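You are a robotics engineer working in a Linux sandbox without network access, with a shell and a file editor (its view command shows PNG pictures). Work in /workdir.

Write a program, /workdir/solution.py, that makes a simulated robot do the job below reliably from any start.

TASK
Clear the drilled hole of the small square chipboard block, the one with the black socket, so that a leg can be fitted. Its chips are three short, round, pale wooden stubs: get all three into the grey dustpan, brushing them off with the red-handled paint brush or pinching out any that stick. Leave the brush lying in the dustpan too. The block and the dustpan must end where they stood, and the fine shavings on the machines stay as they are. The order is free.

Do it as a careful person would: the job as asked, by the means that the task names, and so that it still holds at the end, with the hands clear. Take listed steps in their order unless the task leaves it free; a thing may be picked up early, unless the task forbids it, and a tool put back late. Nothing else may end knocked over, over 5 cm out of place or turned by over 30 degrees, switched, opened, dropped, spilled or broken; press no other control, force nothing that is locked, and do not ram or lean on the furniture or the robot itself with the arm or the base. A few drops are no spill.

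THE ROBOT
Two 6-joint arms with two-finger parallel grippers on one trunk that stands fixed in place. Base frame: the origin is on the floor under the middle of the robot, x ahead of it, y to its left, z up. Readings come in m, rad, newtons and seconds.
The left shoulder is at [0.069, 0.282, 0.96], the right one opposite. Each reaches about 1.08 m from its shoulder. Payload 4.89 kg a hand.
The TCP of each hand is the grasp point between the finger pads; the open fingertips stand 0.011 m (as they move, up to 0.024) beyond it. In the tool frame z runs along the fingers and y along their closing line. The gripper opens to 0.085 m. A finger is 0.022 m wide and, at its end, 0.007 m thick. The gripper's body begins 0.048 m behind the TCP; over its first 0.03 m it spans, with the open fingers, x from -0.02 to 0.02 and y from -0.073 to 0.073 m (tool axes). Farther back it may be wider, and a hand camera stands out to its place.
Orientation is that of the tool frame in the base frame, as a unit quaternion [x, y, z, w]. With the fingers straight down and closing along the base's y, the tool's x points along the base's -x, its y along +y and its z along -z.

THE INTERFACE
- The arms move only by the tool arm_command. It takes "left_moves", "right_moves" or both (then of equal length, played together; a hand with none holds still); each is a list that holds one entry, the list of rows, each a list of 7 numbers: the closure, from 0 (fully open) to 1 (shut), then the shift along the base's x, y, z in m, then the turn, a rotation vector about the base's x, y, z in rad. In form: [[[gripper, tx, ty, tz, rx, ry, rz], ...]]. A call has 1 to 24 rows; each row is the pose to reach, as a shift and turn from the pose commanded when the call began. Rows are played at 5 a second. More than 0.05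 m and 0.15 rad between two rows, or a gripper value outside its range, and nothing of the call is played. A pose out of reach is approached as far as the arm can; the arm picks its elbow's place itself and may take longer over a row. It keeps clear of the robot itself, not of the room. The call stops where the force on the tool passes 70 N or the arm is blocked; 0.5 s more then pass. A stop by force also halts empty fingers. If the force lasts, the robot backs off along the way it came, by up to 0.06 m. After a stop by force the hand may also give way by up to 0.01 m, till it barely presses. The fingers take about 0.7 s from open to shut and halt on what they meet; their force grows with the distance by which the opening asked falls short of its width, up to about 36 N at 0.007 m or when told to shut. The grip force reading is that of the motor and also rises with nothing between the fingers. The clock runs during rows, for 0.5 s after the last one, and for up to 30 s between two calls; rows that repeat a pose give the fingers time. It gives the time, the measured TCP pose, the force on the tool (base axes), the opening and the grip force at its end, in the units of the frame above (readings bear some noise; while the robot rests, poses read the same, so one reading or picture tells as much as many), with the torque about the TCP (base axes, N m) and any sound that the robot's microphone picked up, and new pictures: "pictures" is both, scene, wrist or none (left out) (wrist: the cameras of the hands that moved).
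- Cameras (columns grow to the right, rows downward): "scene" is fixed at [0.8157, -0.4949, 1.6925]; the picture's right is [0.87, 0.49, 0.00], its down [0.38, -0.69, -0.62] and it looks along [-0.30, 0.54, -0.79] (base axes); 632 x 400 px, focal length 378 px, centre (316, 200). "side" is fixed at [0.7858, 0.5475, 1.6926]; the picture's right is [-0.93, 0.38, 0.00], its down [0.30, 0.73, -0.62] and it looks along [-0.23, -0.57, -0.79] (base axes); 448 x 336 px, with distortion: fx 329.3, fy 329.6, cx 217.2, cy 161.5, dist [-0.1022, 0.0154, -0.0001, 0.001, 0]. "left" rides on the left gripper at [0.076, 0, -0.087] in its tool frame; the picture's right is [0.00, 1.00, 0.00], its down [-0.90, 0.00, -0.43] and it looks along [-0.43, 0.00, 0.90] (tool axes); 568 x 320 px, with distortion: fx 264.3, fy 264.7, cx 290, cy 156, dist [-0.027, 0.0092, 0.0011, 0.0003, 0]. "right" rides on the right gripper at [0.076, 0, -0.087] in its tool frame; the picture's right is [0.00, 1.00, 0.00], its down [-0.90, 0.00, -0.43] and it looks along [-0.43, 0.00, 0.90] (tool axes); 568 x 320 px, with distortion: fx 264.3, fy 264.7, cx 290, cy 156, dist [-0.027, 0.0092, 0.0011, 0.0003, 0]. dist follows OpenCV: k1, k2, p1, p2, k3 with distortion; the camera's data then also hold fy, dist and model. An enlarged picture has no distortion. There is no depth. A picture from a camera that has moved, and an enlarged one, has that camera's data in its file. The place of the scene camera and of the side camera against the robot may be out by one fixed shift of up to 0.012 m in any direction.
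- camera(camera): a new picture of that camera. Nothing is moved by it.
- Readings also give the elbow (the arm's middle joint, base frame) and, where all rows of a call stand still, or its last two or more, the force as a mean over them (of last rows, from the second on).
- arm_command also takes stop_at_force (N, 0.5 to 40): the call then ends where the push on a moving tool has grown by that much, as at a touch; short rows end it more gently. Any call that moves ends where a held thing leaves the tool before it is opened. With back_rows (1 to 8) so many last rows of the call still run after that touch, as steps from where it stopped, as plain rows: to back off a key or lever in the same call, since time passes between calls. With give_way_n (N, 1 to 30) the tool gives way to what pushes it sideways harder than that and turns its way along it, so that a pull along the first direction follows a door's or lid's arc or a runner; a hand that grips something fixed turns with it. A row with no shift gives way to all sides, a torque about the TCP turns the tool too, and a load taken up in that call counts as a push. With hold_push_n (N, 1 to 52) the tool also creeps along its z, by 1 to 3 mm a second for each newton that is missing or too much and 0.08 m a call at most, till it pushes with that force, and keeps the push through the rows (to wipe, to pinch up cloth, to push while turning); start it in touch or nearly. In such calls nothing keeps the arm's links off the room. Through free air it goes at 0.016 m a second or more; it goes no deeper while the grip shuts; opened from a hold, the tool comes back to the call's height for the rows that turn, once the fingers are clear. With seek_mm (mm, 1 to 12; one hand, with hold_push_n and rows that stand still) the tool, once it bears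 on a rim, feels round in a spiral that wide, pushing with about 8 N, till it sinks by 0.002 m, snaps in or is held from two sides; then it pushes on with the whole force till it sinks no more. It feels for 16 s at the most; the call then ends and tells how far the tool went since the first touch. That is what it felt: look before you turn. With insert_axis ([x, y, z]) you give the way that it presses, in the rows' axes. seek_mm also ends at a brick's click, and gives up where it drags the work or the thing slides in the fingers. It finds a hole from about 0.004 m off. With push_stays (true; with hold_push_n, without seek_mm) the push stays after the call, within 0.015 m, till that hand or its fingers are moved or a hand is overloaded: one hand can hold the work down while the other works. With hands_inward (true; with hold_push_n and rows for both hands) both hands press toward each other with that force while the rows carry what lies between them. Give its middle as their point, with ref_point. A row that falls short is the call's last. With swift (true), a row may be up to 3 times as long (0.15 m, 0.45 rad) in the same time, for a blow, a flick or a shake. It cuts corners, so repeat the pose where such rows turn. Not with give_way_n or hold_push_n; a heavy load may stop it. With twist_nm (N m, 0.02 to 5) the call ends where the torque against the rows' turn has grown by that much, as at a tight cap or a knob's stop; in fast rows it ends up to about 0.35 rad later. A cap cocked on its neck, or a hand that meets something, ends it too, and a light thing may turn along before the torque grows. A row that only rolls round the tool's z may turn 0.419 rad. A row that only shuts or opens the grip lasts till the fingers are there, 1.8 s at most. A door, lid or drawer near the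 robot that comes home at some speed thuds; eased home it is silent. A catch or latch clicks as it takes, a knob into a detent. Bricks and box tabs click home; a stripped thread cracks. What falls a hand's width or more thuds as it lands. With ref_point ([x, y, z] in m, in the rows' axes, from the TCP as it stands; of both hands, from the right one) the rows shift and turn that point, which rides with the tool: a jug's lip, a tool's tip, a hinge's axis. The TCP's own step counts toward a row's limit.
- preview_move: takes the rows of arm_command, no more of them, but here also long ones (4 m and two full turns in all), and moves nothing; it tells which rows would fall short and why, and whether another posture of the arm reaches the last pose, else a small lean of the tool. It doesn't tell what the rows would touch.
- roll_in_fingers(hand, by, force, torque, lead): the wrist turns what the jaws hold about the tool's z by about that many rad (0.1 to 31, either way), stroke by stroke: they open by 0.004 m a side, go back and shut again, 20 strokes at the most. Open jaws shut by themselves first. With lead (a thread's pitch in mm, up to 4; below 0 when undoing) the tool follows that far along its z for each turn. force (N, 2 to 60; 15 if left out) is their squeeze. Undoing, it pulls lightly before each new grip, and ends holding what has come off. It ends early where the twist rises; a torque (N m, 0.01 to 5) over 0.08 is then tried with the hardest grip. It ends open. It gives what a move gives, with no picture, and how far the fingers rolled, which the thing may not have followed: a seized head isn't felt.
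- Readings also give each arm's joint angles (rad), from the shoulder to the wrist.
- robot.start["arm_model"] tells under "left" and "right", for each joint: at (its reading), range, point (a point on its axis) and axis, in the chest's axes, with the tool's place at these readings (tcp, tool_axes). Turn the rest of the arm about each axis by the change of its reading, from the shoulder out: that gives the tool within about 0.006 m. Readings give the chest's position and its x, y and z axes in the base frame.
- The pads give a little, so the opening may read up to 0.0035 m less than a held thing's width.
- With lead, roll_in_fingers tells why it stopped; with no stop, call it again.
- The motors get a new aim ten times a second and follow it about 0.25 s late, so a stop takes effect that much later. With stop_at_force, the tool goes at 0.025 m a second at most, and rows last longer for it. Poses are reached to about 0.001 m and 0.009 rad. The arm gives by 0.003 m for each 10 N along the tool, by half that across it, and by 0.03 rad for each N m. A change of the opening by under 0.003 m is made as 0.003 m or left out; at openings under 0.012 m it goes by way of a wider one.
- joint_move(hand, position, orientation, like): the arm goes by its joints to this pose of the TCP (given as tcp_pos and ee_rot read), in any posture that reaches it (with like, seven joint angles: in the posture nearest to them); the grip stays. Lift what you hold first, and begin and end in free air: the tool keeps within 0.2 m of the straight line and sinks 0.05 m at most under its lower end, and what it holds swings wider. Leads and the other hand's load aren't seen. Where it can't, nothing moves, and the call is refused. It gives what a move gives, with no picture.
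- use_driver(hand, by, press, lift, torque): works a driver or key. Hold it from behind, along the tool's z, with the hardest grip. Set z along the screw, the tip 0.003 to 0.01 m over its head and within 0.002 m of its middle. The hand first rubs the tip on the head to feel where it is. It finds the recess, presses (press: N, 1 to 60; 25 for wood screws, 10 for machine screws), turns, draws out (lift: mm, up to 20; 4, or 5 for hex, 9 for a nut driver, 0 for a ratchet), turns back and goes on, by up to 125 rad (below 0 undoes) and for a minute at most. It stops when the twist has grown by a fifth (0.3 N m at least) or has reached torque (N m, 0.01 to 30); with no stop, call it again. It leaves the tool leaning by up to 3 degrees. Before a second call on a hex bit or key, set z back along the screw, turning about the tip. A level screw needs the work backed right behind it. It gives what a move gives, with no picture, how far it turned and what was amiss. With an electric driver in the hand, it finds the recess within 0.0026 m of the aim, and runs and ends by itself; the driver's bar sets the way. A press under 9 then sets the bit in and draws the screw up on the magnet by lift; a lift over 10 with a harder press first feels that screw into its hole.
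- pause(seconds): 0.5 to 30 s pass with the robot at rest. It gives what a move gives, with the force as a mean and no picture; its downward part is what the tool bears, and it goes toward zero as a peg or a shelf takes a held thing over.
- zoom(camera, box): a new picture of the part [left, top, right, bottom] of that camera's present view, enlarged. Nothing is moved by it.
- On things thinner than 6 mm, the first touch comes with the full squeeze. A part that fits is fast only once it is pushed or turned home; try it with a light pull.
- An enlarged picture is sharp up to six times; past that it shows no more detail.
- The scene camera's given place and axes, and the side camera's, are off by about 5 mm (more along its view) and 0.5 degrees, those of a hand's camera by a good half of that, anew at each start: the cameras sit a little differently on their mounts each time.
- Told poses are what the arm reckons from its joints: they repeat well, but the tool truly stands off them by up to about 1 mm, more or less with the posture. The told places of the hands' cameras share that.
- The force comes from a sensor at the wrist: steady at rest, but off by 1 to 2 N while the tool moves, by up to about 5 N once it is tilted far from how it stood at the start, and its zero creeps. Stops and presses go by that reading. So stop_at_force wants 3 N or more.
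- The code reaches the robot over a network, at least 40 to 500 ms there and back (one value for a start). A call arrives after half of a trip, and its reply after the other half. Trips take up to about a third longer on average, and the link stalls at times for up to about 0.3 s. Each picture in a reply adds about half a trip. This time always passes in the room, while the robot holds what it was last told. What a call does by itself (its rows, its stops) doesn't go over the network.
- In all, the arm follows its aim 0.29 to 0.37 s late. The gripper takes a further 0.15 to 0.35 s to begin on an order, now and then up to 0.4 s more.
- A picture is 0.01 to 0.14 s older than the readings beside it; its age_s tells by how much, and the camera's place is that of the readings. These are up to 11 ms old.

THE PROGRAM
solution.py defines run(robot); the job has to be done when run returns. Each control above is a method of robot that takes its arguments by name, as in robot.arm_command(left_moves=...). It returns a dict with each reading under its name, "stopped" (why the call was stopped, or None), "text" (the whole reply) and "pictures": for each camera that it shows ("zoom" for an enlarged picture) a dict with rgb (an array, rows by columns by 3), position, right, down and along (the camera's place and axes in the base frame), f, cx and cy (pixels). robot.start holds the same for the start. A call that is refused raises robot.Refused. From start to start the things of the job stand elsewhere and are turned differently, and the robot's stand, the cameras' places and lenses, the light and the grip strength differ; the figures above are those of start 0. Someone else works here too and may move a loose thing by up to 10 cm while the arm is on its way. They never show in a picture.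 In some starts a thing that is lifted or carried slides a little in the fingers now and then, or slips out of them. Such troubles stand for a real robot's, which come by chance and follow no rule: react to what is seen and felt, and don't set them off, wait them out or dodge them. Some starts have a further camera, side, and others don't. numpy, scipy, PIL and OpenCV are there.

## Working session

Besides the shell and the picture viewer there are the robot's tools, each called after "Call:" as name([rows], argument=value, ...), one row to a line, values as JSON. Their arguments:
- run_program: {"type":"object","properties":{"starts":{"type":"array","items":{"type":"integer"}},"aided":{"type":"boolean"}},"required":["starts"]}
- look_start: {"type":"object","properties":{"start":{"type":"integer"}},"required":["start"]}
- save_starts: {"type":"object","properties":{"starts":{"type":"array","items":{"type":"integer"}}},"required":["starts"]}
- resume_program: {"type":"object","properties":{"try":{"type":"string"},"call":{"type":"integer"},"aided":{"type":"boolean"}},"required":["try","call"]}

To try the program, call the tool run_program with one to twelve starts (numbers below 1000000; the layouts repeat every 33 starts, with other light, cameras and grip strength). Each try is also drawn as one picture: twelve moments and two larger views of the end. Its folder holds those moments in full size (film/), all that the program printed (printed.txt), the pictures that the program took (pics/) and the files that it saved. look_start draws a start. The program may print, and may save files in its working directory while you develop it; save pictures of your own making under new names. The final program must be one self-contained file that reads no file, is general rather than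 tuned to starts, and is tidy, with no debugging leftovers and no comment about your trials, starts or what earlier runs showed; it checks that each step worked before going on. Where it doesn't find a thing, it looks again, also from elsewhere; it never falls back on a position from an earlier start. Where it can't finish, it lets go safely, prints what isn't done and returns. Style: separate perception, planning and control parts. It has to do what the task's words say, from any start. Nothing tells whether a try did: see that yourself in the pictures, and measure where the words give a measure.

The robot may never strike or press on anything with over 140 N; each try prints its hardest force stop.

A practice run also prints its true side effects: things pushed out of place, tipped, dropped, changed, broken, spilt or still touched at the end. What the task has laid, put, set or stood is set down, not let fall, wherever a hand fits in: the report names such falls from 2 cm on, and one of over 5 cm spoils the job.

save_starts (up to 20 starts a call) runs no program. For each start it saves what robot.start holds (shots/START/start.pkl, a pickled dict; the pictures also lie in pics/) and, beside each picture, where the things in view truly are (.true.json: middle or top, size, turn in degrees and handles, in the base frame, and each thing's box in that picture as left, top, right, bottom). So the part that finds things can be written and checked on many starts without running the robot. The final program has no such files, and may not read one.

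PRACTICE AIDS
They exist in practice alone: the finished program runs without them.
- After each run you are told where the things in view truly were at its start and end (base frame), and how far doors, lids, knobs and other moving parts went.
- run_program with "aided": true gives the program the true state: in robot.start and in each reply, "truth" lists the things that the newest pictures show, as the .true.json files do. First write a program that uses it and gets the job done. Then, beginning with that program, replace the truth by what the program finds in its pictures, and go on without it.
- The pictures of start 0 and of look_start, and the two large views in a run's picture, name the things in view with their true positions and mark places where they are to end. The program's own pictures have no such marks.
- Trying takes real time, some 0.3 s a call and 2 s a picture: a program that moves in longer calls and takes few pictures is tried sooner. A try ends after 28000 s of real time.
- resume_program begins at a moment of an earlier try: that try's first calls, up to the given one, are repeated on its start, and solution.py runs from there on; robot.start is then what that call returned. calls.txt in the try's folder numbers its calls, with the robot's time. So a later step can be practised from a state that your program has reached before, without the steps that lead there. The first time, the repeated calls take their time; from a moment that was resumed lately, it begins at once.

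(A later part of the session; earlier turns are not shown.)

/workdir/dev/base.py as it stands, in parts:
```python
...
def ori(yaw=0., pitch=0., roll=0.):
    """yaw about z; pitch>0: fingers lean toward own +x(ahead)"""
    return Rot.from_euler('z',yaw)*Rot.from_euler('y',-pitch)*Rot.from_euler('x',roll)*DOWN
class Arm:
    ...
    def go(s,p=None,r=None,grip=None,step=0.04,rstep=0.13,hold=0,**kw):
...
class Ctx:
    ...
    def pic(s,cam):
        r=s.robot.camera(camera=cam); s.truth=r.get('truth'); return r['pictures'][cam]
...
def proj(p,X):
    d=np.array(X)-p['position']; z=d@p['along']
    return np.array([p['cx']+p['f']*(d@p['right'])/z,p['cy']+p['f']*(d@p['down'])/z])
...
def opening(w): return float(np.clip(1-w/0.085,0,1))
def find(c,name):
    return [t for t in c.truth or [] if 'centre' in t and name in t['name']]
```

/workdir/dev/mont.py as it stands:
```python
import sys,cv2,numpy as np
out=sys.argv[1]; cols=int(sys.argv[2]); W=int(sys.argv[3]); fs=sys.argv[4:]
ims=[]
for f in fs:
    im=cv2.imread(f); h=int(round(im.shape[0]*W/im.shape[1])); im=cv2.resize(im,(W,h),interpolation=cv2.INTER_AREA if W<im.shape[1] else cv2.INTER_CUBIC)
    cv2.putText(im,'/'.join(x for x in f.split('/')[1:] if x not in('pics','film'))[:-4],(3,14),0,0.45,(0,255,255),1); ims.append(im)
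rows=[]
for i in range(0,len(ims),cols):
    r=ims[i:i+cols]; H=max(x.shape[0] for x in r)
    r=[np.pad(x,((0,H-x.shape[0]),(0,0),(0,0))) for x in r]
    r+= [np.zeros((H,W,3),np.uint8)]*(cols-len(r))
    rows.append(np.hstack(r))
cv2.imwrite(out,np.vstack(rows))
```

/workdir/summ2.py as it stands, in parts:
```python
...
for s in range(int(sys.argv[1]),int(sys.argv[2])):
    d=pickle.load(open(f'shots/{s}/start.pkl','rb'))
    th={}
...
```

View /workdir/pics/a.png

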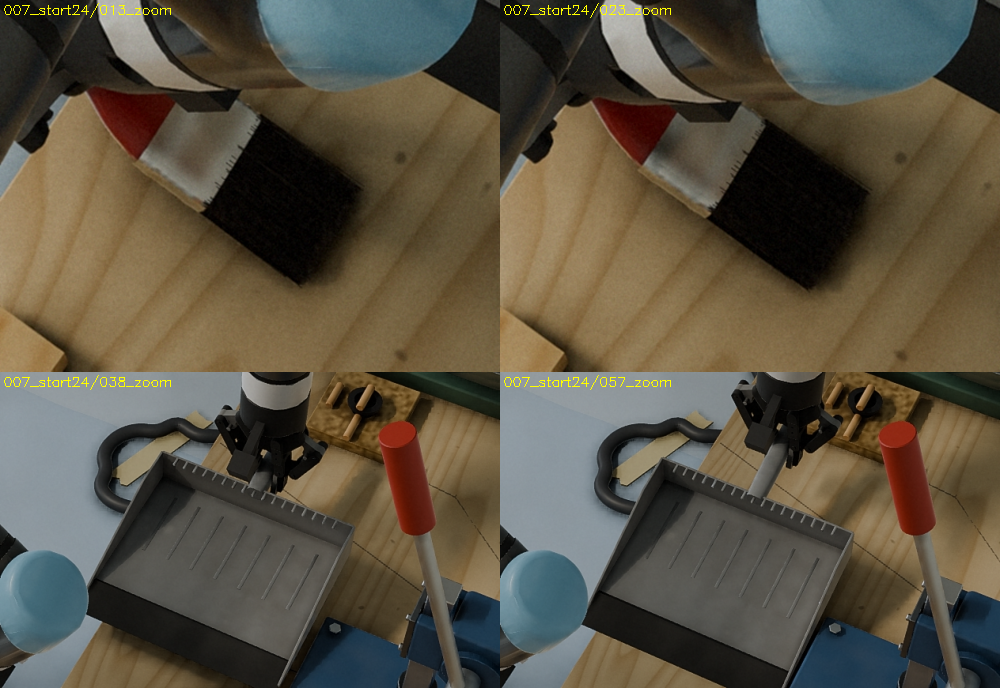

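```bash
cd /workdir; d=runs/007_start24; tail -22 $d/calls.txt | tr '\n' ';'; ls $d/film $d/pics | grep png | tr '\n' ' '; python3 dev/mont.py pics/a.png 2 632 $(ls $d/film/*.png | tail -4)
```

```text
52 67.4 s arm_command;53 67.5 s camera;54 70.8 s arm_command;55 74.1 s arm_command;56 75.2 s arm_command;57 76.5 s arm_command;58 77.4 s arm_command;59 79.1 s arm_command;60 80.0 s arm_command;61 81.5 s arm_command;62 81.6 s camera;63 85.2 s pause;64 85.3 s camera;65 86.9 s arm_command;66 87.8 s arm_command;67 89.9 s arm_command;68 90.0 s camera;69 91.6 s pause;70 91.7 s camera;71 93.3 s pause;72 93.4 s camera;73 95.2 s pause;00_0s.png 01_16s.png 02_24s.png 03_34s.png 04_42s.png 05_47s.png 06_53s.png 07_55s.png 08_62s.png 09_74s.png 10_85s.png 11_95s.png 000_left.png 000_right.png 000_scene.png 000_side.png 002_right.png 004_right.png 010_side.png 013_zoom.png 015_side.png 017_side.png 019_side.png 022_side.png 023_zoom.png 025_scene.png 031_scene.png 033_scene.png 035_scene.png 038_zoom.png 043_scene.png 044_scene.png 050_scene.png 052_scene.png 054_scene.png 057_zoom.png 062_scene.png 073_left.png 076_left.png 080_left.png 083_left.png 085_left.png 
```

View /workdir/pics/a.png

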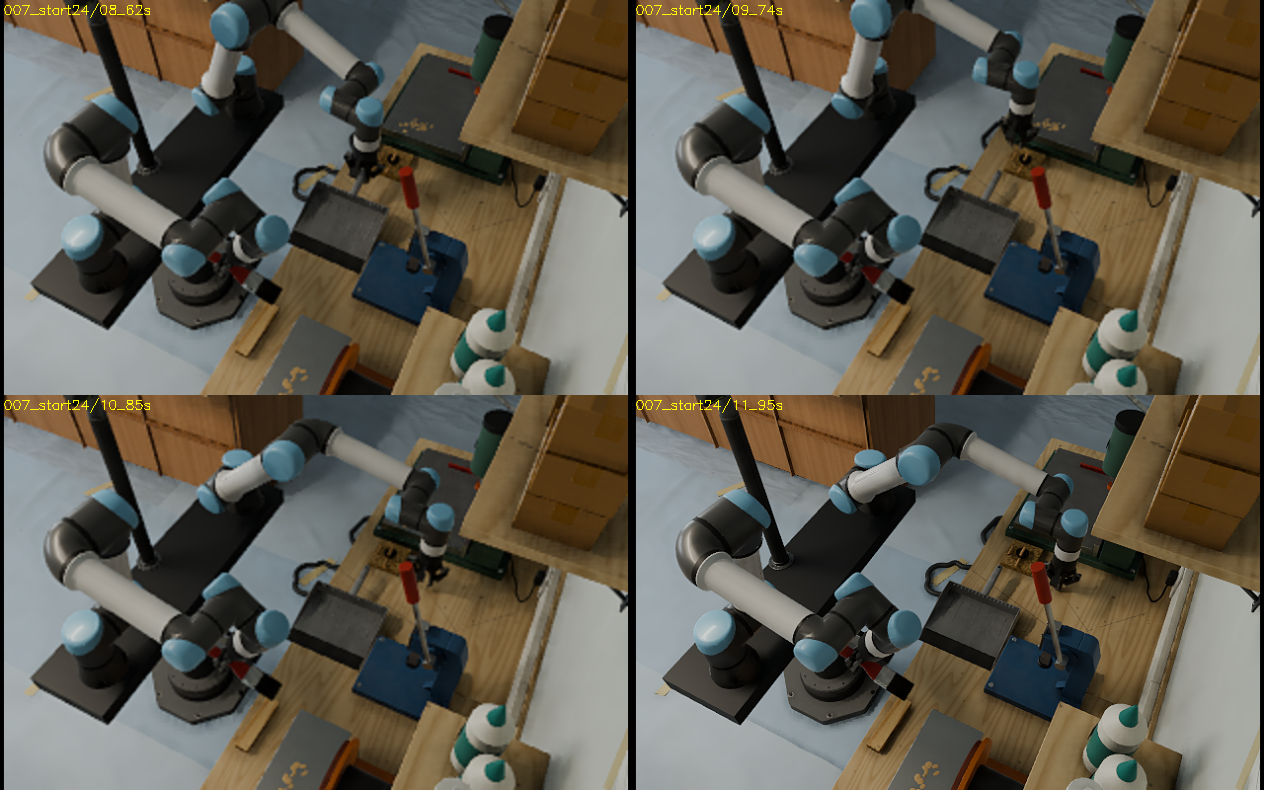

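```bash
cd /workdir; cat dev/base.py > solution.py; cat >> solution.py <<'E'
def run(robot):
    c=Ctx(robot); L,R=c.L,c.R
    c.truth=robot.start['truth']; xb,yb=find(c,'block')[0]['centre'][:2]
    def S(tag):
        c.pic('left'); print(tag,L.pos,L.width,L.force,[(t['name'][:9],t['centre'],t.get('yaw')) for t in c.truth if 'dowel' in t['name'] or 'block' in t['name']])
    L.go([xb-0.04,yb,1.0],ori(np.pi/2),grip=opening(0.017)); S('above')
    L.go([xb-0.04,yb,0.944],stop_at_force=4); S('down'); L.go(grip=1); S('shut')
    L.go(L.p+[0,0,0.03]); L.go([xb+0.13,yb-0.06,0.97]); L.go([xb+0.13,yb-0.06,0.966]); L.go(grip=opening(0.03)); 
    S('dropped 4cm'); robot.pause(seconds=3); S('later')
    d=max(find(c,'dowel'),key=lambda t:t['centre'][0])['centre']
    L.go([d[0]-0.03,d[1],0.97],grip=1);L.go([d[0]-0.03,d[1],0.927]); L.go([d[0],d[1],0.927],step=0.01); 
    for i in range(2):
        S('pushed at 5cm/s'); robot.pause(seconds=2)
    L.go(L.p+[0,0,0.06]); L.go([xb-0.02,yb,1.0]); L.go([xb-0.022,yb,0.96]); L.go([xb+0.02,yb,0.96],step=0.004); 
    for i in range(2):
        S('top pushed'); robot.pause(seconds=2)
E
```

```text
(no output)
```

Call:
run_program(starts=[24], aided=true)

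```text
start 24: the program ran to its end; ended at 41 s after 28 calls; force stops 0; side effects: g dowel is still touched; picture: runs/008_start24/film.png
truly, at the start (base frame, m): wooden dowel middle [0.72, 0.316, 0.939], turned -90.0 degrees; dustpan top [0.67, 0.006, 0.905], turned -90.0 degrees; wooden dowel middle [0.72, 0.276, 0.923], turned -90.0 degrees; wooden dowel middle [0.68, 0.316, 0.923], turned -90.0 degrees; oil brush middle [0.68, -0.219, 0.908], turned -17.0 degrees; dustpan middle [0.67, 0.044, 0.932], turned -90.0 degrees; pine filler strip middle [0.615, -0.404, 0.909], turned -93.0 degrees; leg socket middle [0.72, 0.316, 0.925], slid to 0.0 (shut 0.0, open 0.012); leg block middle [0.72, 0.316, 0.909], turned -90.0 degrees; arbor press ram middle [0.93, -0.1, 1.102], slid to -0.0 (shut 0.0, open 0.068); arbor press lever middle [0.911, -0.154, 1.315], turned to -0.0 degrees (shut 0.0, open 70.0)
truly, at the end (base frame, m): wooden dowel middle [0.753, 0.316, 0.939], turned -90.0 degrees; dustpan top [0.67, 0.006, 0.905], turned -90.0 degrees; wooden dowel middle [0.749, 0.276, 0.923], turned -90.0 degrees; wooden dowel middle [0.709, 0.316, 0.923], turned -90.0 degrees; oil brush middle [0.68, -0.219, 0.908], turned -17.0 degrees; leg socket middle [0.749, 0.316, 0.925], slid to 0.0 (shut 0.0, open 0.012); leg block middle [0.749, 0.316, 0.909], turned -90.0 degrees; hinge borer switch middle [0.932, 0.45, 0.994], turned to -0.0 degrees (shut 0.0, open 50.0); dustpan middle [0.67, 0.044, 0.932], turned -90.0 degrees; pine filler strip middle [0.615, -0.404, 0.909], turned -93.0 degrees; cup bit middle [0.895, 0.64, 1.05], turned to 0.0 degrees (shut 0.0, open 360.0); hinge borer cord middle [1.117, 0.399, 0.932]; arbor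 press ram middle [0.93, -0.1, 1.102], slid to -0.0 (shut 0.0, open 0.068); arbor press lever middle [0.911, -0.154, 1.315], turned to -0.0 degrees (shut 0.0, open 70.0); hinge borer plug middle [1.179, 0.34, 1.03], turned -90.0 degrees; hinge borer head middle [0.903, 0.64, 1.212], slid to -0.0 (shut 0.0, open 0.075)
truly, parts that move: leg socket slides from 0 (shut) to 12 (open) mm: 0 at the start, 0 to 0 on the way, 0 at the end; arbor press ram slides from 0 (shut) to 68 (open) mm: -0 at the start, -0 to -0 on the way, -0 at the end; arbor press lever turns from 0 (shut) to 70 (open) degrees: -0 at the start, -0 to -0 on the way, -0 at the end; hinge borer switch turns from 0 (shut) to 50 (open) degrees: -0 at the start, -0 to -0 on the way, -0 at the end; cup bit turns from 0 (shut) to 360 (open) degrees: 0 at the start, 0 to 0 on the way, 0 at the end; hinge borer head slides from 0 (shut) to 75 (open) mm: -0 at the start, -0 to -0 on the way, -0 at the end
above [0.68   0.3157 1.0001] 0.0172 [-0.5  0.3 -0.2] [('wooden do', [0.72, 0.316, 0.939], -90.0), ('wooden do', [0.72, 0.276, 0.923], -90.0), ('wooden do', [0.68, 0.316, 0.923], -90.0), ('leg block', [0.72, 0.316, 0.909], -90.0)]
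STOP left stopped in row 2 (left hand): the force on the tool changed by as much as was asked; the commanded pose now lies on the row's line, as far along as the tool got [0.6808 0.3153 0.9515] [-0.3  0.3  1.1]
down [0.6808 0.3153 0.9515] 0.0172 [-0.3  0.3  1.1] [('wooden do', [0.72, 0.316, 0.939], -90.0), ('wooden do', [0.72, 0.276, 0.923], -90.0), ('wooden do', [0.68, 0.316, 0.923], -90.0), ('leg block', [0.72, 0.316, 0.909], -90.0)]
shut [0.6807 0.3153 0.9515] 0.0 [-0.1  0.4  0. ] [('wooden do', [0.72, 0.316, 0.939], -90.0), ('wooden do', [0.72, 0.276, 0.923], -90.0), ('wooden do', [0.68, 0.316, 0.923], -90.0), ('leg block', [0.72, 0.316, 0.909], -90.0)]
dropped 4cm [0.8492 0.2566 0.9658] 0.0299 [-0.1  0.1  0.1] [('wooden do', [0.72, 0.316, 0.939], -90.0), ('wooden do', [0.72, 0.276, 0.923], -90.0), ('wooden do', [0.68, 0.316, 0.923], -90.0), ('leg block', [0.72, 0.316, 0.909], -90.0)]
later [0.8492 0.2566 0.9658] 0.0299 [-0.1  0.1  0.1] [('wooden do', [0.72, 0.316, 0.939], -90.0), ('wooden do', [0.72, 0.276, 0.923], -90.0), ('wooden do', [0.68, 0.316, 0.923], -90.0), ('leg block', [0.72, 0.316, 0.909], -90.0)]
pushed at 5cm/s [0.7171 0.3157 0.9509] 0.0 [-19.7   0.4  50.5] [('wooden do', [0.747, 0.316, 0.939], -90.0), ('wooden do', [0.747, 0.276, 0.923], -90.0), ('wooden do', [0.707, 0.316, 0.923], -90.0), ('leg block', [0.747, 0.316, 0.909], -90.0)]
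pushed at 5cm/s [0.7171 0.3157 0.9509] 0.0 [-19.7   0.4  50.5] [('wooden do', [0.748, 0.316, 0.939], -90.0), ('wooden do', [0.748, 0.276, 0.923], -90.0), ('wooden do', [0.708, 0.316, 0.923], -90.0), ('leg block', [0.748, 0.316, 0.909], -90.0)]
top pushed [0.7398 0.3161 0.961 ] 0.0 [-0.9 -0.1  1.9] [('wooden do', [0.753, 0.316, 0.939], -90.0), ('wooden do', [0.749, 0.276, 0.923], -90.0), ('wooden do', [0.709, 0.316, 0.923], -90.0), ('leg block', [0.749, 0.316, 0.909], -90.0)]
top pushed [0.7398 0.3161 0.961 ] 0.0 [-0.9 -0.1  1.9] [('wooden do', [0.753, 0.316, 0.939], -90.0), ('wooden do', [0.749, 0.276, 0.923], -90.0), ('wooden do', [0.709, 0.316, 0.923], -90.0), ('leg block', [0.749, 0.316, 0.909], -90.0)]
```

```bash
cd /workdir; d=runs/008_start24; ls $d/pics/*left.png | tr '\n' ' '; python3 - <<'E'
import cv2,glob,numpy as np
fs=sorted(glob.glob('/workdir/runs/008_start24/pics/*left.png'))[1:4]
cv2.imwrite('/workdir/pics/a.png',np.hstack([cv2.resize(cv2.imread(f)[110:280,200:370],None,fx=3,fy=3,interpolation=cv2.INTER_CUBIC) for f in fs]))
E
```

```text
runs/008_start24/pics/000_left.png runs/008_start24/pics/002_left.png runs/008_start24/pics/005_left.png runs/008_start24/pics/007_left.png runs/008_start24/pics/013_left.png runs/008_start24/pics/016_left.png runs/008_start24/pics/021_left.png runs/008_start24/pics/023_left.png runs/008_start24/pics/031_left.png runs/008_start24/pics/033_left.png 
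```

View /workdir/pics/a.png

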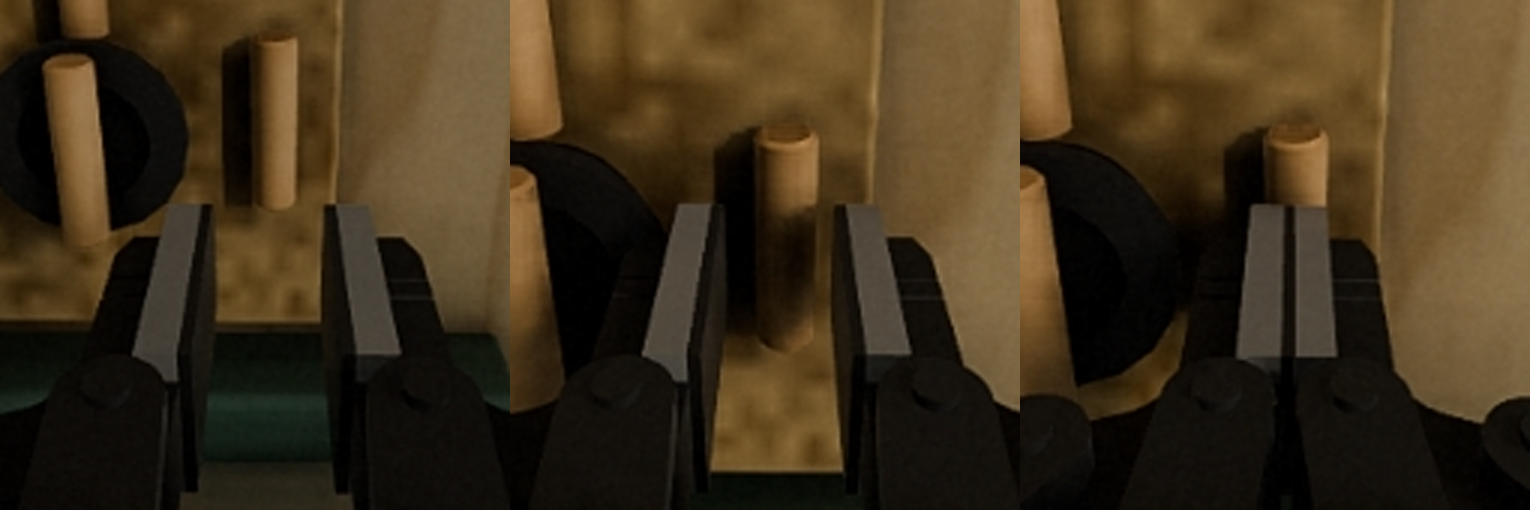

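```bash
cd /workdir; cat dev/base.py > solution.py; cat >> solution.py <<'E'
def run(robot):
    c=Ctx(robot); L,R=c.L,c.R
    c.truth=robot.start['truth']; xb,yb=find(c,'block')[0]['centre'][:2]
    def S(tag):
        c.pic('left'); print(tag,L.pos,L.width,[(t['centre'],t.get('yaw')) for t in c.truth if 'dowel' in t['name']])
    L.go([xb-0.04,yb,1.0],ori(0),grip=opening(0.052)); 
    L.go([xb-0.04,yb,0.943],stop_at_force=4); L.go(grip=1); S('shut')
    L.go(L.p+[0,0,0.03]); L.go([xb+0.13,yb-0.06,0.97]); L.go([xb+0.13,yb-0.06,0.966]); L.go(grip=opening(0.052)); 
    S('dropped 4cm'); robot.pause(seconds=3); S('later')
    for st in (0.005,0.02):
        d=max(find(c,'dowel'),key=lambda t:t['centre'][0])['centre']
        if d[0]<xb+0.08: return
        L.go([d[0]-0.025,d[1],0.97],ori(np.pi/2),grip=1);L.go([d[0]-0.025,d[1],0.927],stop_at_force=4); L.go([d[0]+0.005,d[1],0.927],step=st); 
        for i in range(2):
            S('pushed at %g'%(st*5)); robot.pause(seconds=2)
        L.go(L.p+[0,0,0.06])
    L.go([xb-0.02,yb,1.0]); L.go([xb-0.022,yb,0.96],stop_at_force=4); L.go([xb+0.015,yb,0.96],step=0.004); 
    for i in range(2):
        S('top pushed'); robot.pause(seconds=2)
    L.go(L.p+[0,0,0.06])
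E
```

```text
(no output)
```

Call:
run_program(starts=[24], aided=true)

```text
start 24: the program ran to its end; ended at 57 s after 35 calls; force stops 0; side effects: none; picture: runs/009_start24/film.png
truly, at the start (base frame, m): wooden dowel middle [0.72, 0.316, 0.939], turned -90.0 degrees; dustpan top [0.67, 0.006, 0.905], turned -90.0 degrees; wooden dowel middle [0.72, 0.276, 0.923], turned -90.0 degrees; wooden dowel middle [0.68, 0.316, 0.923], turned -90.0 degrees; oil brush middle [0.68, -0.219, 0.908], turned -17.0 degrees; dustpan middle [0.67, 0.044, 0.932], turned -90.0 degrees; pine filler strip middle [0.615, -0.404, 0.909], turned -93.0 degrees; leg socket middle [0.72, 0.316, 0.925], slid to 0.0 (shut 0.0, open 0.012); leg block middle [0.72, 0.316, 0.909], turned -90.0 degrees; arbor press ram middle [0.93, -0.1, 1.102], slid to -0.0 (shut 0.0, open 0.068); arbor press lever middle [0.911, -0.154, 1.315], turned to -0.0 degrees (shut 0.0, open 70.0)
truly, at the end (base frame, m): wooden dowel middle [0.75, 0.316, 0.923], turned -94.0 degrees; dustpan top [0.67, 0.006, 0.905], turned -90.0 degrees; wooden dowel middle [0.72, 0.276, 0.923], turned -90.0 degrees; wooden dowel middle [0.881, 0.256, 0.905], turned -90.0 degrees; oil brush middle [0.68, -0.219, 0.908], turned -17.0 degrees; leg socket middle [0.72, 0.316, 0.925], slid to 0.0 (shut 0.0, open 0.012); leg block middle [0.72, 0.316, 0.909], turned -90.0 degrees; hinge borer switch middle [0.932, 0.45, 0.994], turned to -0.0 degrees (shut 0.0, open 50.0); dustpan middle [0.67, 0.044, 0.932], turned -90.0 degrees; pine filler strip middle [0.615, -0.404, 0.909], turned -93.0 degrees; cup bit middle [0.895, 0.64, 1.05], turned to 0.0 degrees (shut 0.0, open 360.0); hinge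 borer cord middle [1.117, 0.399, 0.932]; arbor press ram middle [0.93, -0.1, 1.102], slid to -0.0 (shut 0.0, open 0.068); arbor press lever middle [0.911, -0.154, 1.315], turned to -0.0 degrees (shut 0.0, open 70.0); hinge borer head middle [0.903, 0.64, 1.212], slid to -0.0 (shut 0.0, open 0.075); hinge borer plug middle [1.179, 0.34, 1.03], turned -90.0 degrees
truly, parts that move: leg socket slides from 0 (shut) to 12 (open) mm: 0 at the start, 0 to 0 on the way, 0 at the end; arbor press ram slides from 0 (shut) to 68 (open) mm: -0 at the start, -0 to -0 on the way, -0 at the end; arbor press lever turns from 0 (shut) to 70 (open) degrees: -0 at the start, -0 to -0 on the way, -0 at the end; hinge borer switch turns from 0 (shut) to 50 (open) degrees: -0 at the start, -0 to -0 on the way, -0 at the end; cup bit turns from 0 (shut) to 360 (open) degrees: 0 at the start, 0 to 0 on the way, 0 at the end; hinge borer head slides from 0 (shut) to 75 (open) mm: -0 at the start, -0 to -0 on the way, -0 at the end
shut [0.68   0.3158 0.9429] 0.04 [([0.72, 0.316, 0.939], -90.0), ([0.72, 0.276, 0.923], -90.0), ([0.68, 0.315, 0.923], -90.0)]
dropped 4cm [0.8506 0.2558 0.9658] 0.0519 [([0.72, 0.316, 0.939], -90.0), ([0.72, 0.276, 0.923], -90.0), ([0.85, 0.256, 0.905], -90.0)]
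later [0.8506 0.2558 0.9658] 0.0519 [([0.72, 0.316, 0.939], -90.0), ([0.72, 0.276, 0.923], -90.0), ([0.85, 0.256, 0.905], -90.0)]
pushed at 0.025 [0.855  0.2556 0.9273] 0.0 [([0.72, 0.316, 0.939], -90.0), ([0.72, 0.276, 0.923], -90.0), ([0.866, 0.256, 0.905], -90.0)]
pushed at 0.025 [0.855  0.2556 0.9273] 0.0 [([0.72, 0.316, 0.939], -90.0), ([0.72, 0.276, 0.923], -90.0), ([0.866, 0.256, 0.905], -90.0)]
pushed at 0.1 [0.8709 0.256  0.9275] 0.0 [([0.72, 0.316, 0.939], -90.0), ([0.72, 0.276, 0.923], -90.0), ([0.883, 0.256, 0.905], -90.0)]
pushed at 0.1 [0.8709 0.256  0.9275] 0.0 [([0.72, 0.316, 0.939], -90.0), ([0.72, 0.276, 0.923], -90.0), ([0.883, 0.256, 0.905], -90.0)]
top pushed [0.7349 0.3152 0.9598] 0.0 [([0.75, 0.316, 0.923], -94.0), ([0.72, 0.276, 0.923], -90.0), ([0.881, 0.256, 0.905], -90.0)]
top pushed [0.7349 0.3152 0.9598] 0.0 [([0.75, 0.316, 0.923], -94.0), ([0.72, 0.276, 0.923], -90.0), ([0.881, 0.256, 0.905], -90.0)]
```

```bash
cd /workdir; cat dev/base.py > solution.py; cat >> solution.py <<'E'
def run(robot):
    c=Ctx(robot); L,R=c.L,c.R
    c.truth=robot.start['truth']; xb,yb=find(c,'block')[0]['centre'][:2]
    out=[]
    def S(A):
        r=robot.camera(camera=A.side); p=r['pictures'][A.side]
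        out.append(dict(p,side=A.side,tcp=r[A.side+'_tcp_pos'],q=r[A.side+'_ee_rot'],width=r[A.side+'_width'],truth=r['truth']))
    R.go([0.45,-0.35,1.2])
    for p,o in [((-0.1,0,1.15),(0,0)),((-0.02,0,1.02),(0,-0.2)),((0,0,1.02),(1.57,0)),((-0.05,-0.15,1.1),(1.57,0)),((-0.05,-0.3,1.1),(1.57,0)),((-0.08,-0.3,1.12),(0,-0.3)),((-0.15,-0.3,1.1),(0,0.2)),
                ((-0.05,-0.35,1.1),(-1.57,0)),((-0.05,-0.2,1.05),(-1.57,0.3)),((0,0,1.02),(-1.57,0)),((-0.1,-0.15,1.2),(0,0.5))]:
        L.go([xb+p[0],yb+p[1],p[2]],ori(*o)); S(L)
    L.go([0.5,0.35,1.2],ori(0))
    for p,o in [((0.6,-0.2,1.15),(0,0)),((0.66,-0.22,1.02),(0,-0.3)),((0.68,-0.22,1.05),(1.57,0)),((0.66,-0.05,1.1),(1.57,0.2)),((0.68,-0.25,1.1),(-1.57,0)),((0.6,-0.3,1.2),(0,0.6)),((0.6,-0.3,1.1),(0,0.9)),((0.6,-0.45,1.25),(0,0.6)),((0.6,-0.1,1.25),(0,0.9))]:
        R.go(p,ori(*o)); S(R)
    pickle.dump(out,open('views.pkl','wb'))
E
```

```text
(no output)
```

Call:
run_program(starts=[24], aided=true)

```text
start 24: the program crashed; ended at 4 s after 3 calls; force stops 0; side effects: none; picture: runs/010_start24/film.png
truly, at the start (base frame, m): wooden dowel middle [0.72, 0.316, 0.939], turned -90.0 degrees; dustpan top [0.67, 0.006, 0.905], turned -90.0 degrees; wooden dowel middle [0.72, 0.276, 0.923], turned -90.0 degrees; wooden dowel middle [0.68, 0.316, 0.923], turned -90.0 degrees; oil brush middle [0.68, -0.219, 0.908], turned -17.0 degrees; dustpan middle [0.67, 0.044, 0.932], turned -90.0 degrees; pine filler strip middle [0.615, -0.404, 0.909], turned -93.0 degrees; leg socket middle [0.72, 0.316, 0.925], slid to 0.0 (shut 0.0, open 0.012); leg block middle [0.72, 0.316, 0.909], turned -90.0 degrees; arbor press ram middle [0.93, -0.1, 1.102], slid to -0.0 (shut 0.0, open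 0.068); arbor press lever middle [0.911, -0.154, 1.315], turned to -0.0 degrees (shut 0.0, open 70.0)
truly, at the end (base frame, m): wooden dowel middle [0.72, 0.316, 0.939], turned -90.0 degrees; dustpan top [0.67, 0.006, 0.905], turned -90.0 degrees; wooden dowel middle [0.72, 0.276, 0.923], turned -90.0 degrees; wooden dowel middle [0.68, 0.316, 0.923], turned -90.0 degrees; oil brush middle [0.68, -0.219, 0.908], turned -17.0 degrees; leg socket middle [0.72, 0.316, 0.925], slid to 0.0 (shut 0.0, open 0.012); leg block middle [0.72, 0.316, 0.909], turned -90.0 degrees; pine filler strip middle [0.615, -0.404, 0.909], turned -93.0 degrees; hinge borer switch middle [0.932, 0.45, 0.994], turned to -0.0 degrees (shut 0.0, open 50.0); dustpan middle [0.67, 0.044, 0.932], turned -90.0 degrees; hinge borer head middle [0.903, 0.64, 1.212], slid to -0.0 (shut 0.0, open 0.075); cup bit middle [0.895, 0.64, 1.05], turned to 0.0 degrees (shut 0.0, open 360.0); hinge borer lever middle [0.842, 0.563, 1.445], turned to -0.0 degrees (shut 0.0, open 45.0)
truly, parts that move: leg socket slides from 0 (shut) to 12 (open) mm: 0 at the start, 0 to 0 on the way, 0 at the end; arbor press ram slides from 0 (shut) to 68 (open) mm: -0 at the start, -0 to -0 on the way, -0 at the end; arbor press lever turns from 0 (shut) to 70 (open) degrees: -0 at the start, -0 to -0 on the way, -0 at the end; hinge borer switch turns from 0 (shut) to 50 (open) degrees: -0 at the start, -0 to -0 on the way, -0 at the end; hinge borer head slides from 0 (shut) to 75 (open) mm: -0 at the start, -0 to -0 on the way, -0 at the end; cup bit turns from 0 (shut) to 360 (open) degrees: 0 at the start, 0 to 0 on the way, 0 at the end; hinge borer lever turns from 0 (shut) to 45 (open) degrees: -0 at the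 start, -0 to -0 on the way, -0 at the end
Traceback (most recent call last):
  File "solution.py", line 75, in run
    L.go([xb+p[0],yb+p[1],p[2]],ori(*o)); S(L)
                                          ~^^^
  File "solution.py", line 71, in S
    out.append(dict(p,side=A.side,tcp=r[A.side+'_tcp_pos'],q=r[A.side+'_ee_rot'],width=r[A.side+'_width'],truth=r['truth']))
                                      ~^^^^^^^^^^^^^^^^^^^
KeyError: 'left_tcp_pos'
```

```bash
cd /workdir; sed -i "s/tcp=r\[A.side+'_tcp_pos'\],q=r\[A.side+'_ee_rot'\],width=r\[A.side+'_width'\]/tcp=A.pos,q=A.rot.as_quat(),width=A.width/" solution.py; grep -c "tcp=A.pos" solution.py
```

```text
1
```

Call:
run_program(starts=[24], aided=true)

```text
start 24: the program ran to its end; ended at 57 s after 43 calls; force stops 0; side effects: none; picture: runs/011_start24/film.png
truly, at the start (base frame, m): wooden dowel middle [0.72, 0.316, 0.939], turned -90.0 degrees; dustpan top [0.67, 0.006, 0.905], turned -90.0 degrees; wooden dowel middle [0.72, 0.276, 0.923], turned -90.0 degrees; wooden dowel middle [0.68, 0.316, 0.923], turned -90.0 degrees; oil brush middle [0.68, -0.219, 0.908], turned -17.0 degrees; dustpan middle [0.67, 0.044, 0.932], turned -90.0 degrees; pine filler strip middle [0.615, -0.404, 0.909], turned -93.0 degrees; leg socket middle [0.72, 0.316, 0.925], slid to 0.0 (shut 0.0, open 0.012); leg block middle [0.72, 0.316, 0.909], turned -90.0 degrees; arbor press ram middle [0.93, -0.1, 1.102], slid to -0.0 (shut 0.0, open 0.068); arbor press lever middle [0.911, -0.154, 1.315], turned to -0.0 degrees (shut 0.0, open 70.0)
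truly, at the end (base frame, m): wooden dowel middle [0.72, 0.316, 0.939], turned -90.0 degrees; dustpan top [0.67, 0.006, 0.905], turned -90.0 degrees; wooden dowel middle [0.72, 0.276, 0.923], turned -90.0 degrees; wooden dowel middle [0.68, 0.316, 0.923], turned -90.0 degrees; oil brush middle [0.68, -0.219, 0.908], turned -17.0 degrees; arbor press lever middle [0.911, -0.154, 1.315], turned to -0.0 degrees (shut 0.0, open 70.0); leg socket middle [0.72, 0.316, 0.925], slid to 0.0 (shut 0.0, open 0.012); arbor press ram middle [0.93, -0.1, 1.102], slid to -0.0 (shut 0.0, open 0.068); dustpan middle [0.67, 0.044, 0.932], turned -90.0 degrees; leg block middle [0.72, 0.316, 0.909], turned -90.0 degrees
truly, parts that move: leg socket slides from 0 (shut) to 12 (open) mm: 0 at the start, 0 to 0 on the way, 0 at the end; arbor press ram slides from 0 (shut) to 68 (open) mm: -0 at the start, -0 to -0 on the way, -0 at the end; arbor press lever turns from 0 (shut) to 70 (open) degrees: -0 at the start, -0 to -0 on the way, -0 at the end; hinge borer switch turns from 0 (shut) to 50 (open) degrees: -0 at the start, -0 to -0 on the way, -0 at the end; hinge borer head slides from 0 (shut) to 75 (open) mm: -0 at the start, -0 to -0 on the way, -0 at the end; cup bit turns from 0 (shut) to 360 (open) degrees: 0 at the start, 0 to 0 on the way, 0 at the end; hinge borer lever turns from 0 (shut) to 45 (open) degrees: -0 at the start, -0 to -0 on the way, -0 at the end; sanding disc turns from 0 (shut) to 360 (open) degrees: 0 at the start, 0 to 0 on the way, 0 at the end
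```

```bash
cd /workdir; d=$(ls -d runs/* | tail -1); ls $d . ; python3 dev/mont.py pics/a.png 4 440 $(ls $d/pics/*.png | grep -v 000_)
```

```text
.:
dev
pics
runs
shots
solution.py
start0
summ.py
summ2.py

runs/011_start24:
calls.txt
film
film.png
pics
printed.txt
solution.py
views.pkl
```

View /workdir/pics/a.png

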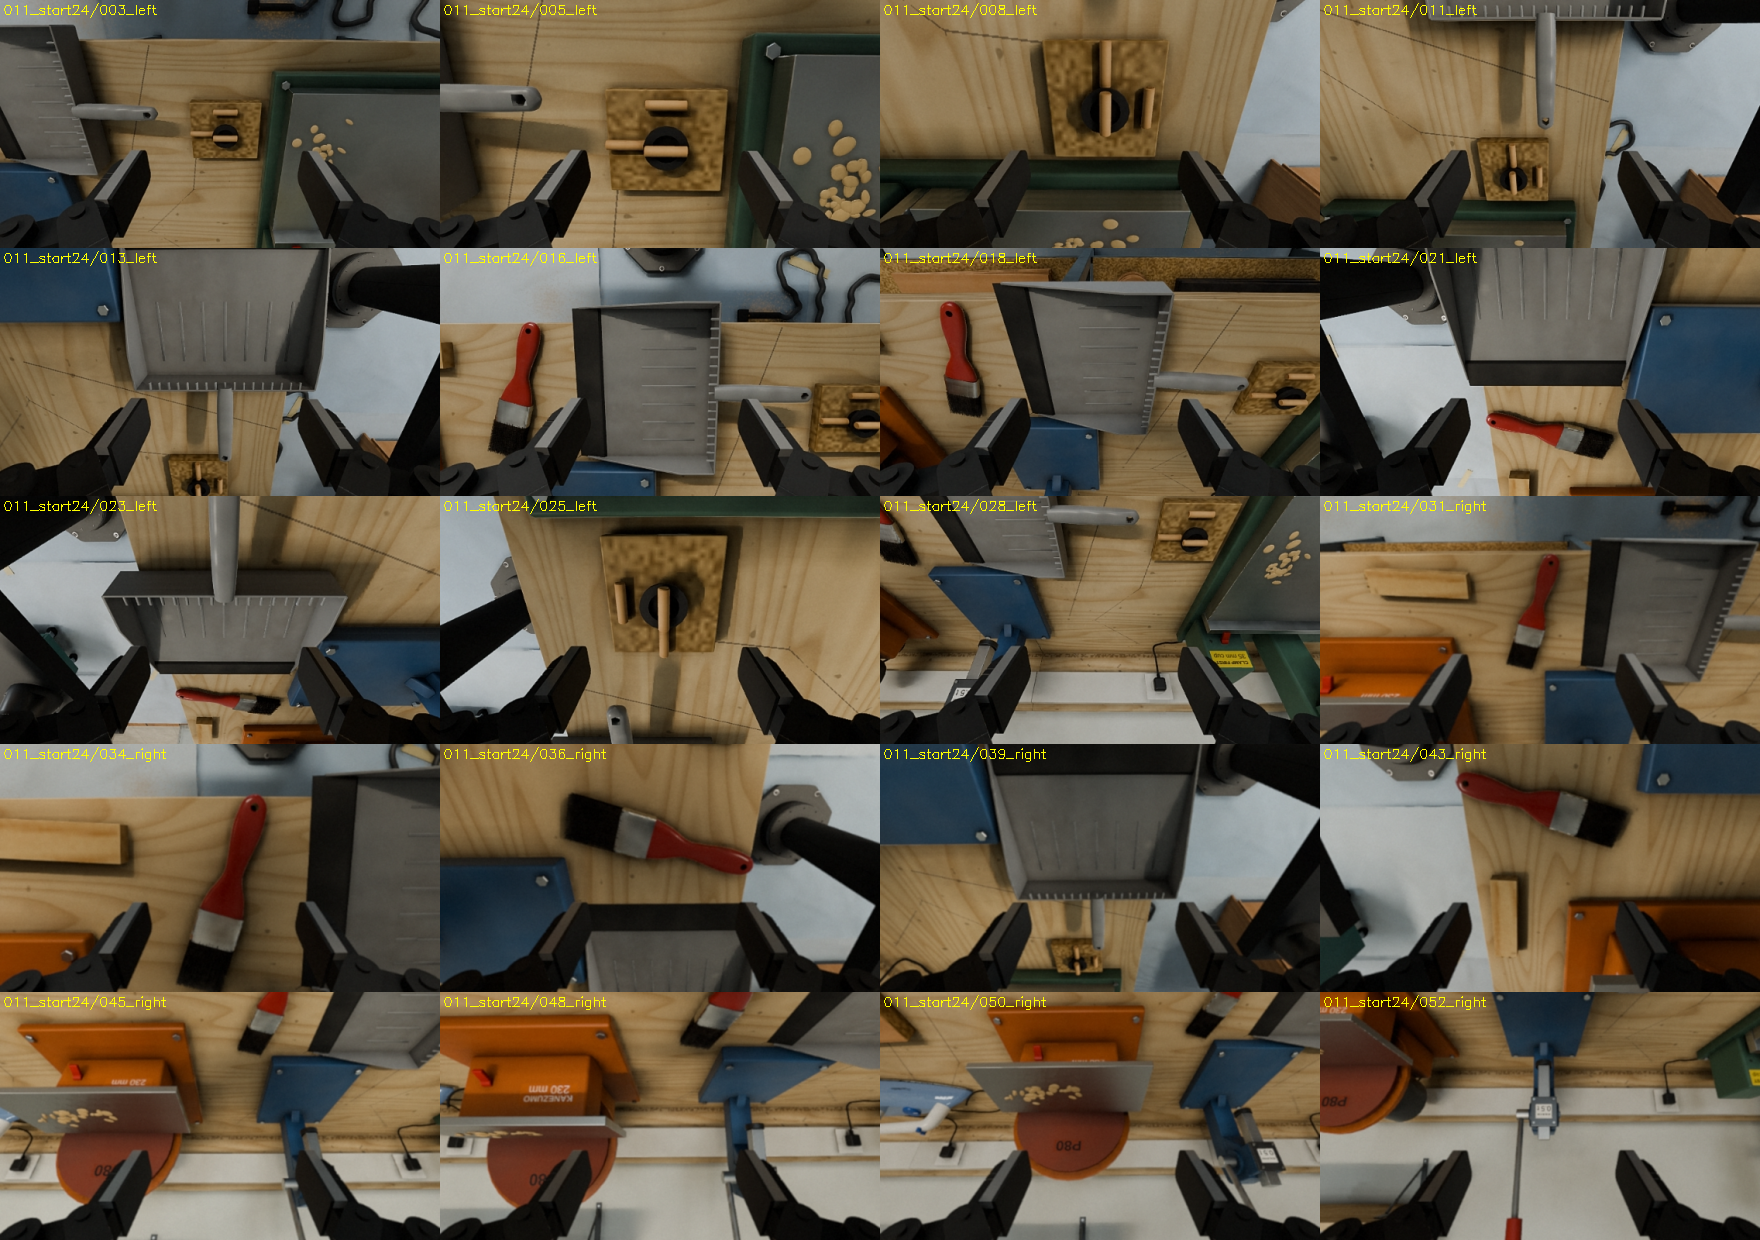

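```bash
cd /workdir; python3 - <<'E'
import pickle,numpy as np,cv2
from scipy.spatial.transform import Rotation as Rot
ims=[]
for s in range(40):
    d=pickle.load(open(f'shots/{s}/start.pkl','rb'))
    p=d['pictures']['left']; R=Rot.from_quat(d['left_ee_rot'])
    if s<14: print(s,p['rgb'].shape,p['f'],p['cx'],p['cy'],p.get('dist'),np.round(R.inv().apply(p['position']-d['left_tcp_pos']),3),np.round(R.inv().apply(p['along']),2), d['pictures']['right']['f'],d['pictures']['scene']['rgb'].shape,d['pictures']['scene']['f'])
    im=cv2.resize(p['rgb'][:,:,::-1],(340,192),interpolation=cv2.INTER_AREA); cv2.putText(im,str(s),(3,14),0,0.5,(0,255,255),1); ims.append(im)
cv2.imwrite('pics/a.png',np.vstack([np.hstack(ims[i*5:i*5+5]) for i in range(6)]))
E
```

```text
0 (320, 568, 3) 264.3 290.0 156.0 [-0.027   0.0092  0.0011  0.0003  0.    ] [ 0.076  0.    -0.088] [-0.43  0.    0.9 ] 264.3 (400, 632, 3) 378.4
1 (320, 568, 3) 264.3 290.0 156.0 [-0.027   0.0092  0.0011  0.0003  0.    ] [ 0.076 -0.001 -0.088] [-0.43  0.    0.9 ] 264.3 (400, 632, 3) 498.4
2 (320, 568, 3) 264.3 290.0 156.0 [-0.027   0.0092  0.0011  0.0003  0.    ] [ 0.077 -0.    -0.088] [-0.43 -0.    0.9 ] 264.3 (400, 632, 3) 549.5
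3 (320, 568, 3) 264.3 290.0 156.0 [-0.027   0.0092  0.0011  0.0003  0.    ] [ 0.077  0.001 -0.088] [-0.43 -0.    0.9 ] 264.3 (400, 632, 3) 437.9
4 (320, 568, 3) 264.3 290.0 156.0 [-0.027   0.0092  0.0011  0.0003  0.    ] [ 0.076 -0.001 -0.088] [-0.43  0.    0.9 ] 264.3 (400, 632, 3) 517.8
5 (320, 568, 3) 264.3 290.0 156.0 [-0.027   0.0092  0.0011  0.0003  0.    ] [ 0.076  0.    -0.088] [-0.43 -0.    0.9 ] 264.3 (400, 632, 3) 549.5
6 (320, 568, 3) 264.3 290.0 156.0 [-0.027   0.0092  0.0011  0.0003  0.    ] [ 0.076 -0.001 -0.088] [-0.43 -0.    0.9 ] 264.3 (400, 632, 3) 410.0
7 (320, 568, 3) 264.3 290.0 156.0 [-0.027   0.0092  0.0011  0.0003  0.    ] [ 0.077 -0.    -0.088] [-0.43  0.    0.9 ] 264.3 (400, 632, 3) 493.2
8 (320, 568, 3) 264.3 290.0 156.0 [-0.027   0.0092  0.0011  0.0003  0.    ] [ 0.077  0.    -0.088] [-0.43  0.    0.9 ] 264.3 (400, 632, 3) 511.2
9 (320, 568, 3) 264.3 290.0 156.0 [-0.027   0.0092  0.0011  0.0003  0.    ] [ 0.076 -0.    -0.088] [-0.43  0.    0.9 ] 264.3 (400, 632, 3) 430.3
10 (320, 568, 3) 264.3 290.0 156.0 [-0.027   0.0092  0.0011  0.0003  0.    ] [ 0.077  0.    -0.088] [-0.43 -0.    0.9 ] 264.3 (400, 632, 3) 419.2
11 (320, 568, 3) 264.3 290.0 156.0 [-0.027   0.0092  0.0011  0.0003  0.    ] [ 0.076  0.    -0.088] [-0.43 -0.    0.9 ] 264.3 (400, 632, 3) 391.4
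12 (320, 568, 3) 264.3 290.0 156.0 [-0.027   0.0092  0.0011  0.0003  0.    ] [ 0.077  0.    -0.088] [-0.43 -0.    0.9 ] 264.3 (400, 632, 3) 426.6
13 (320, 568, 3) 264.3 290.0 156.0 [-0.027   0.0092  0.0011  0.0003  0.    ] [ 0.077  0.    -0.088] [-0.43 -0.    0.9 ] 264.3 (400, 632, 3) 534.1
```

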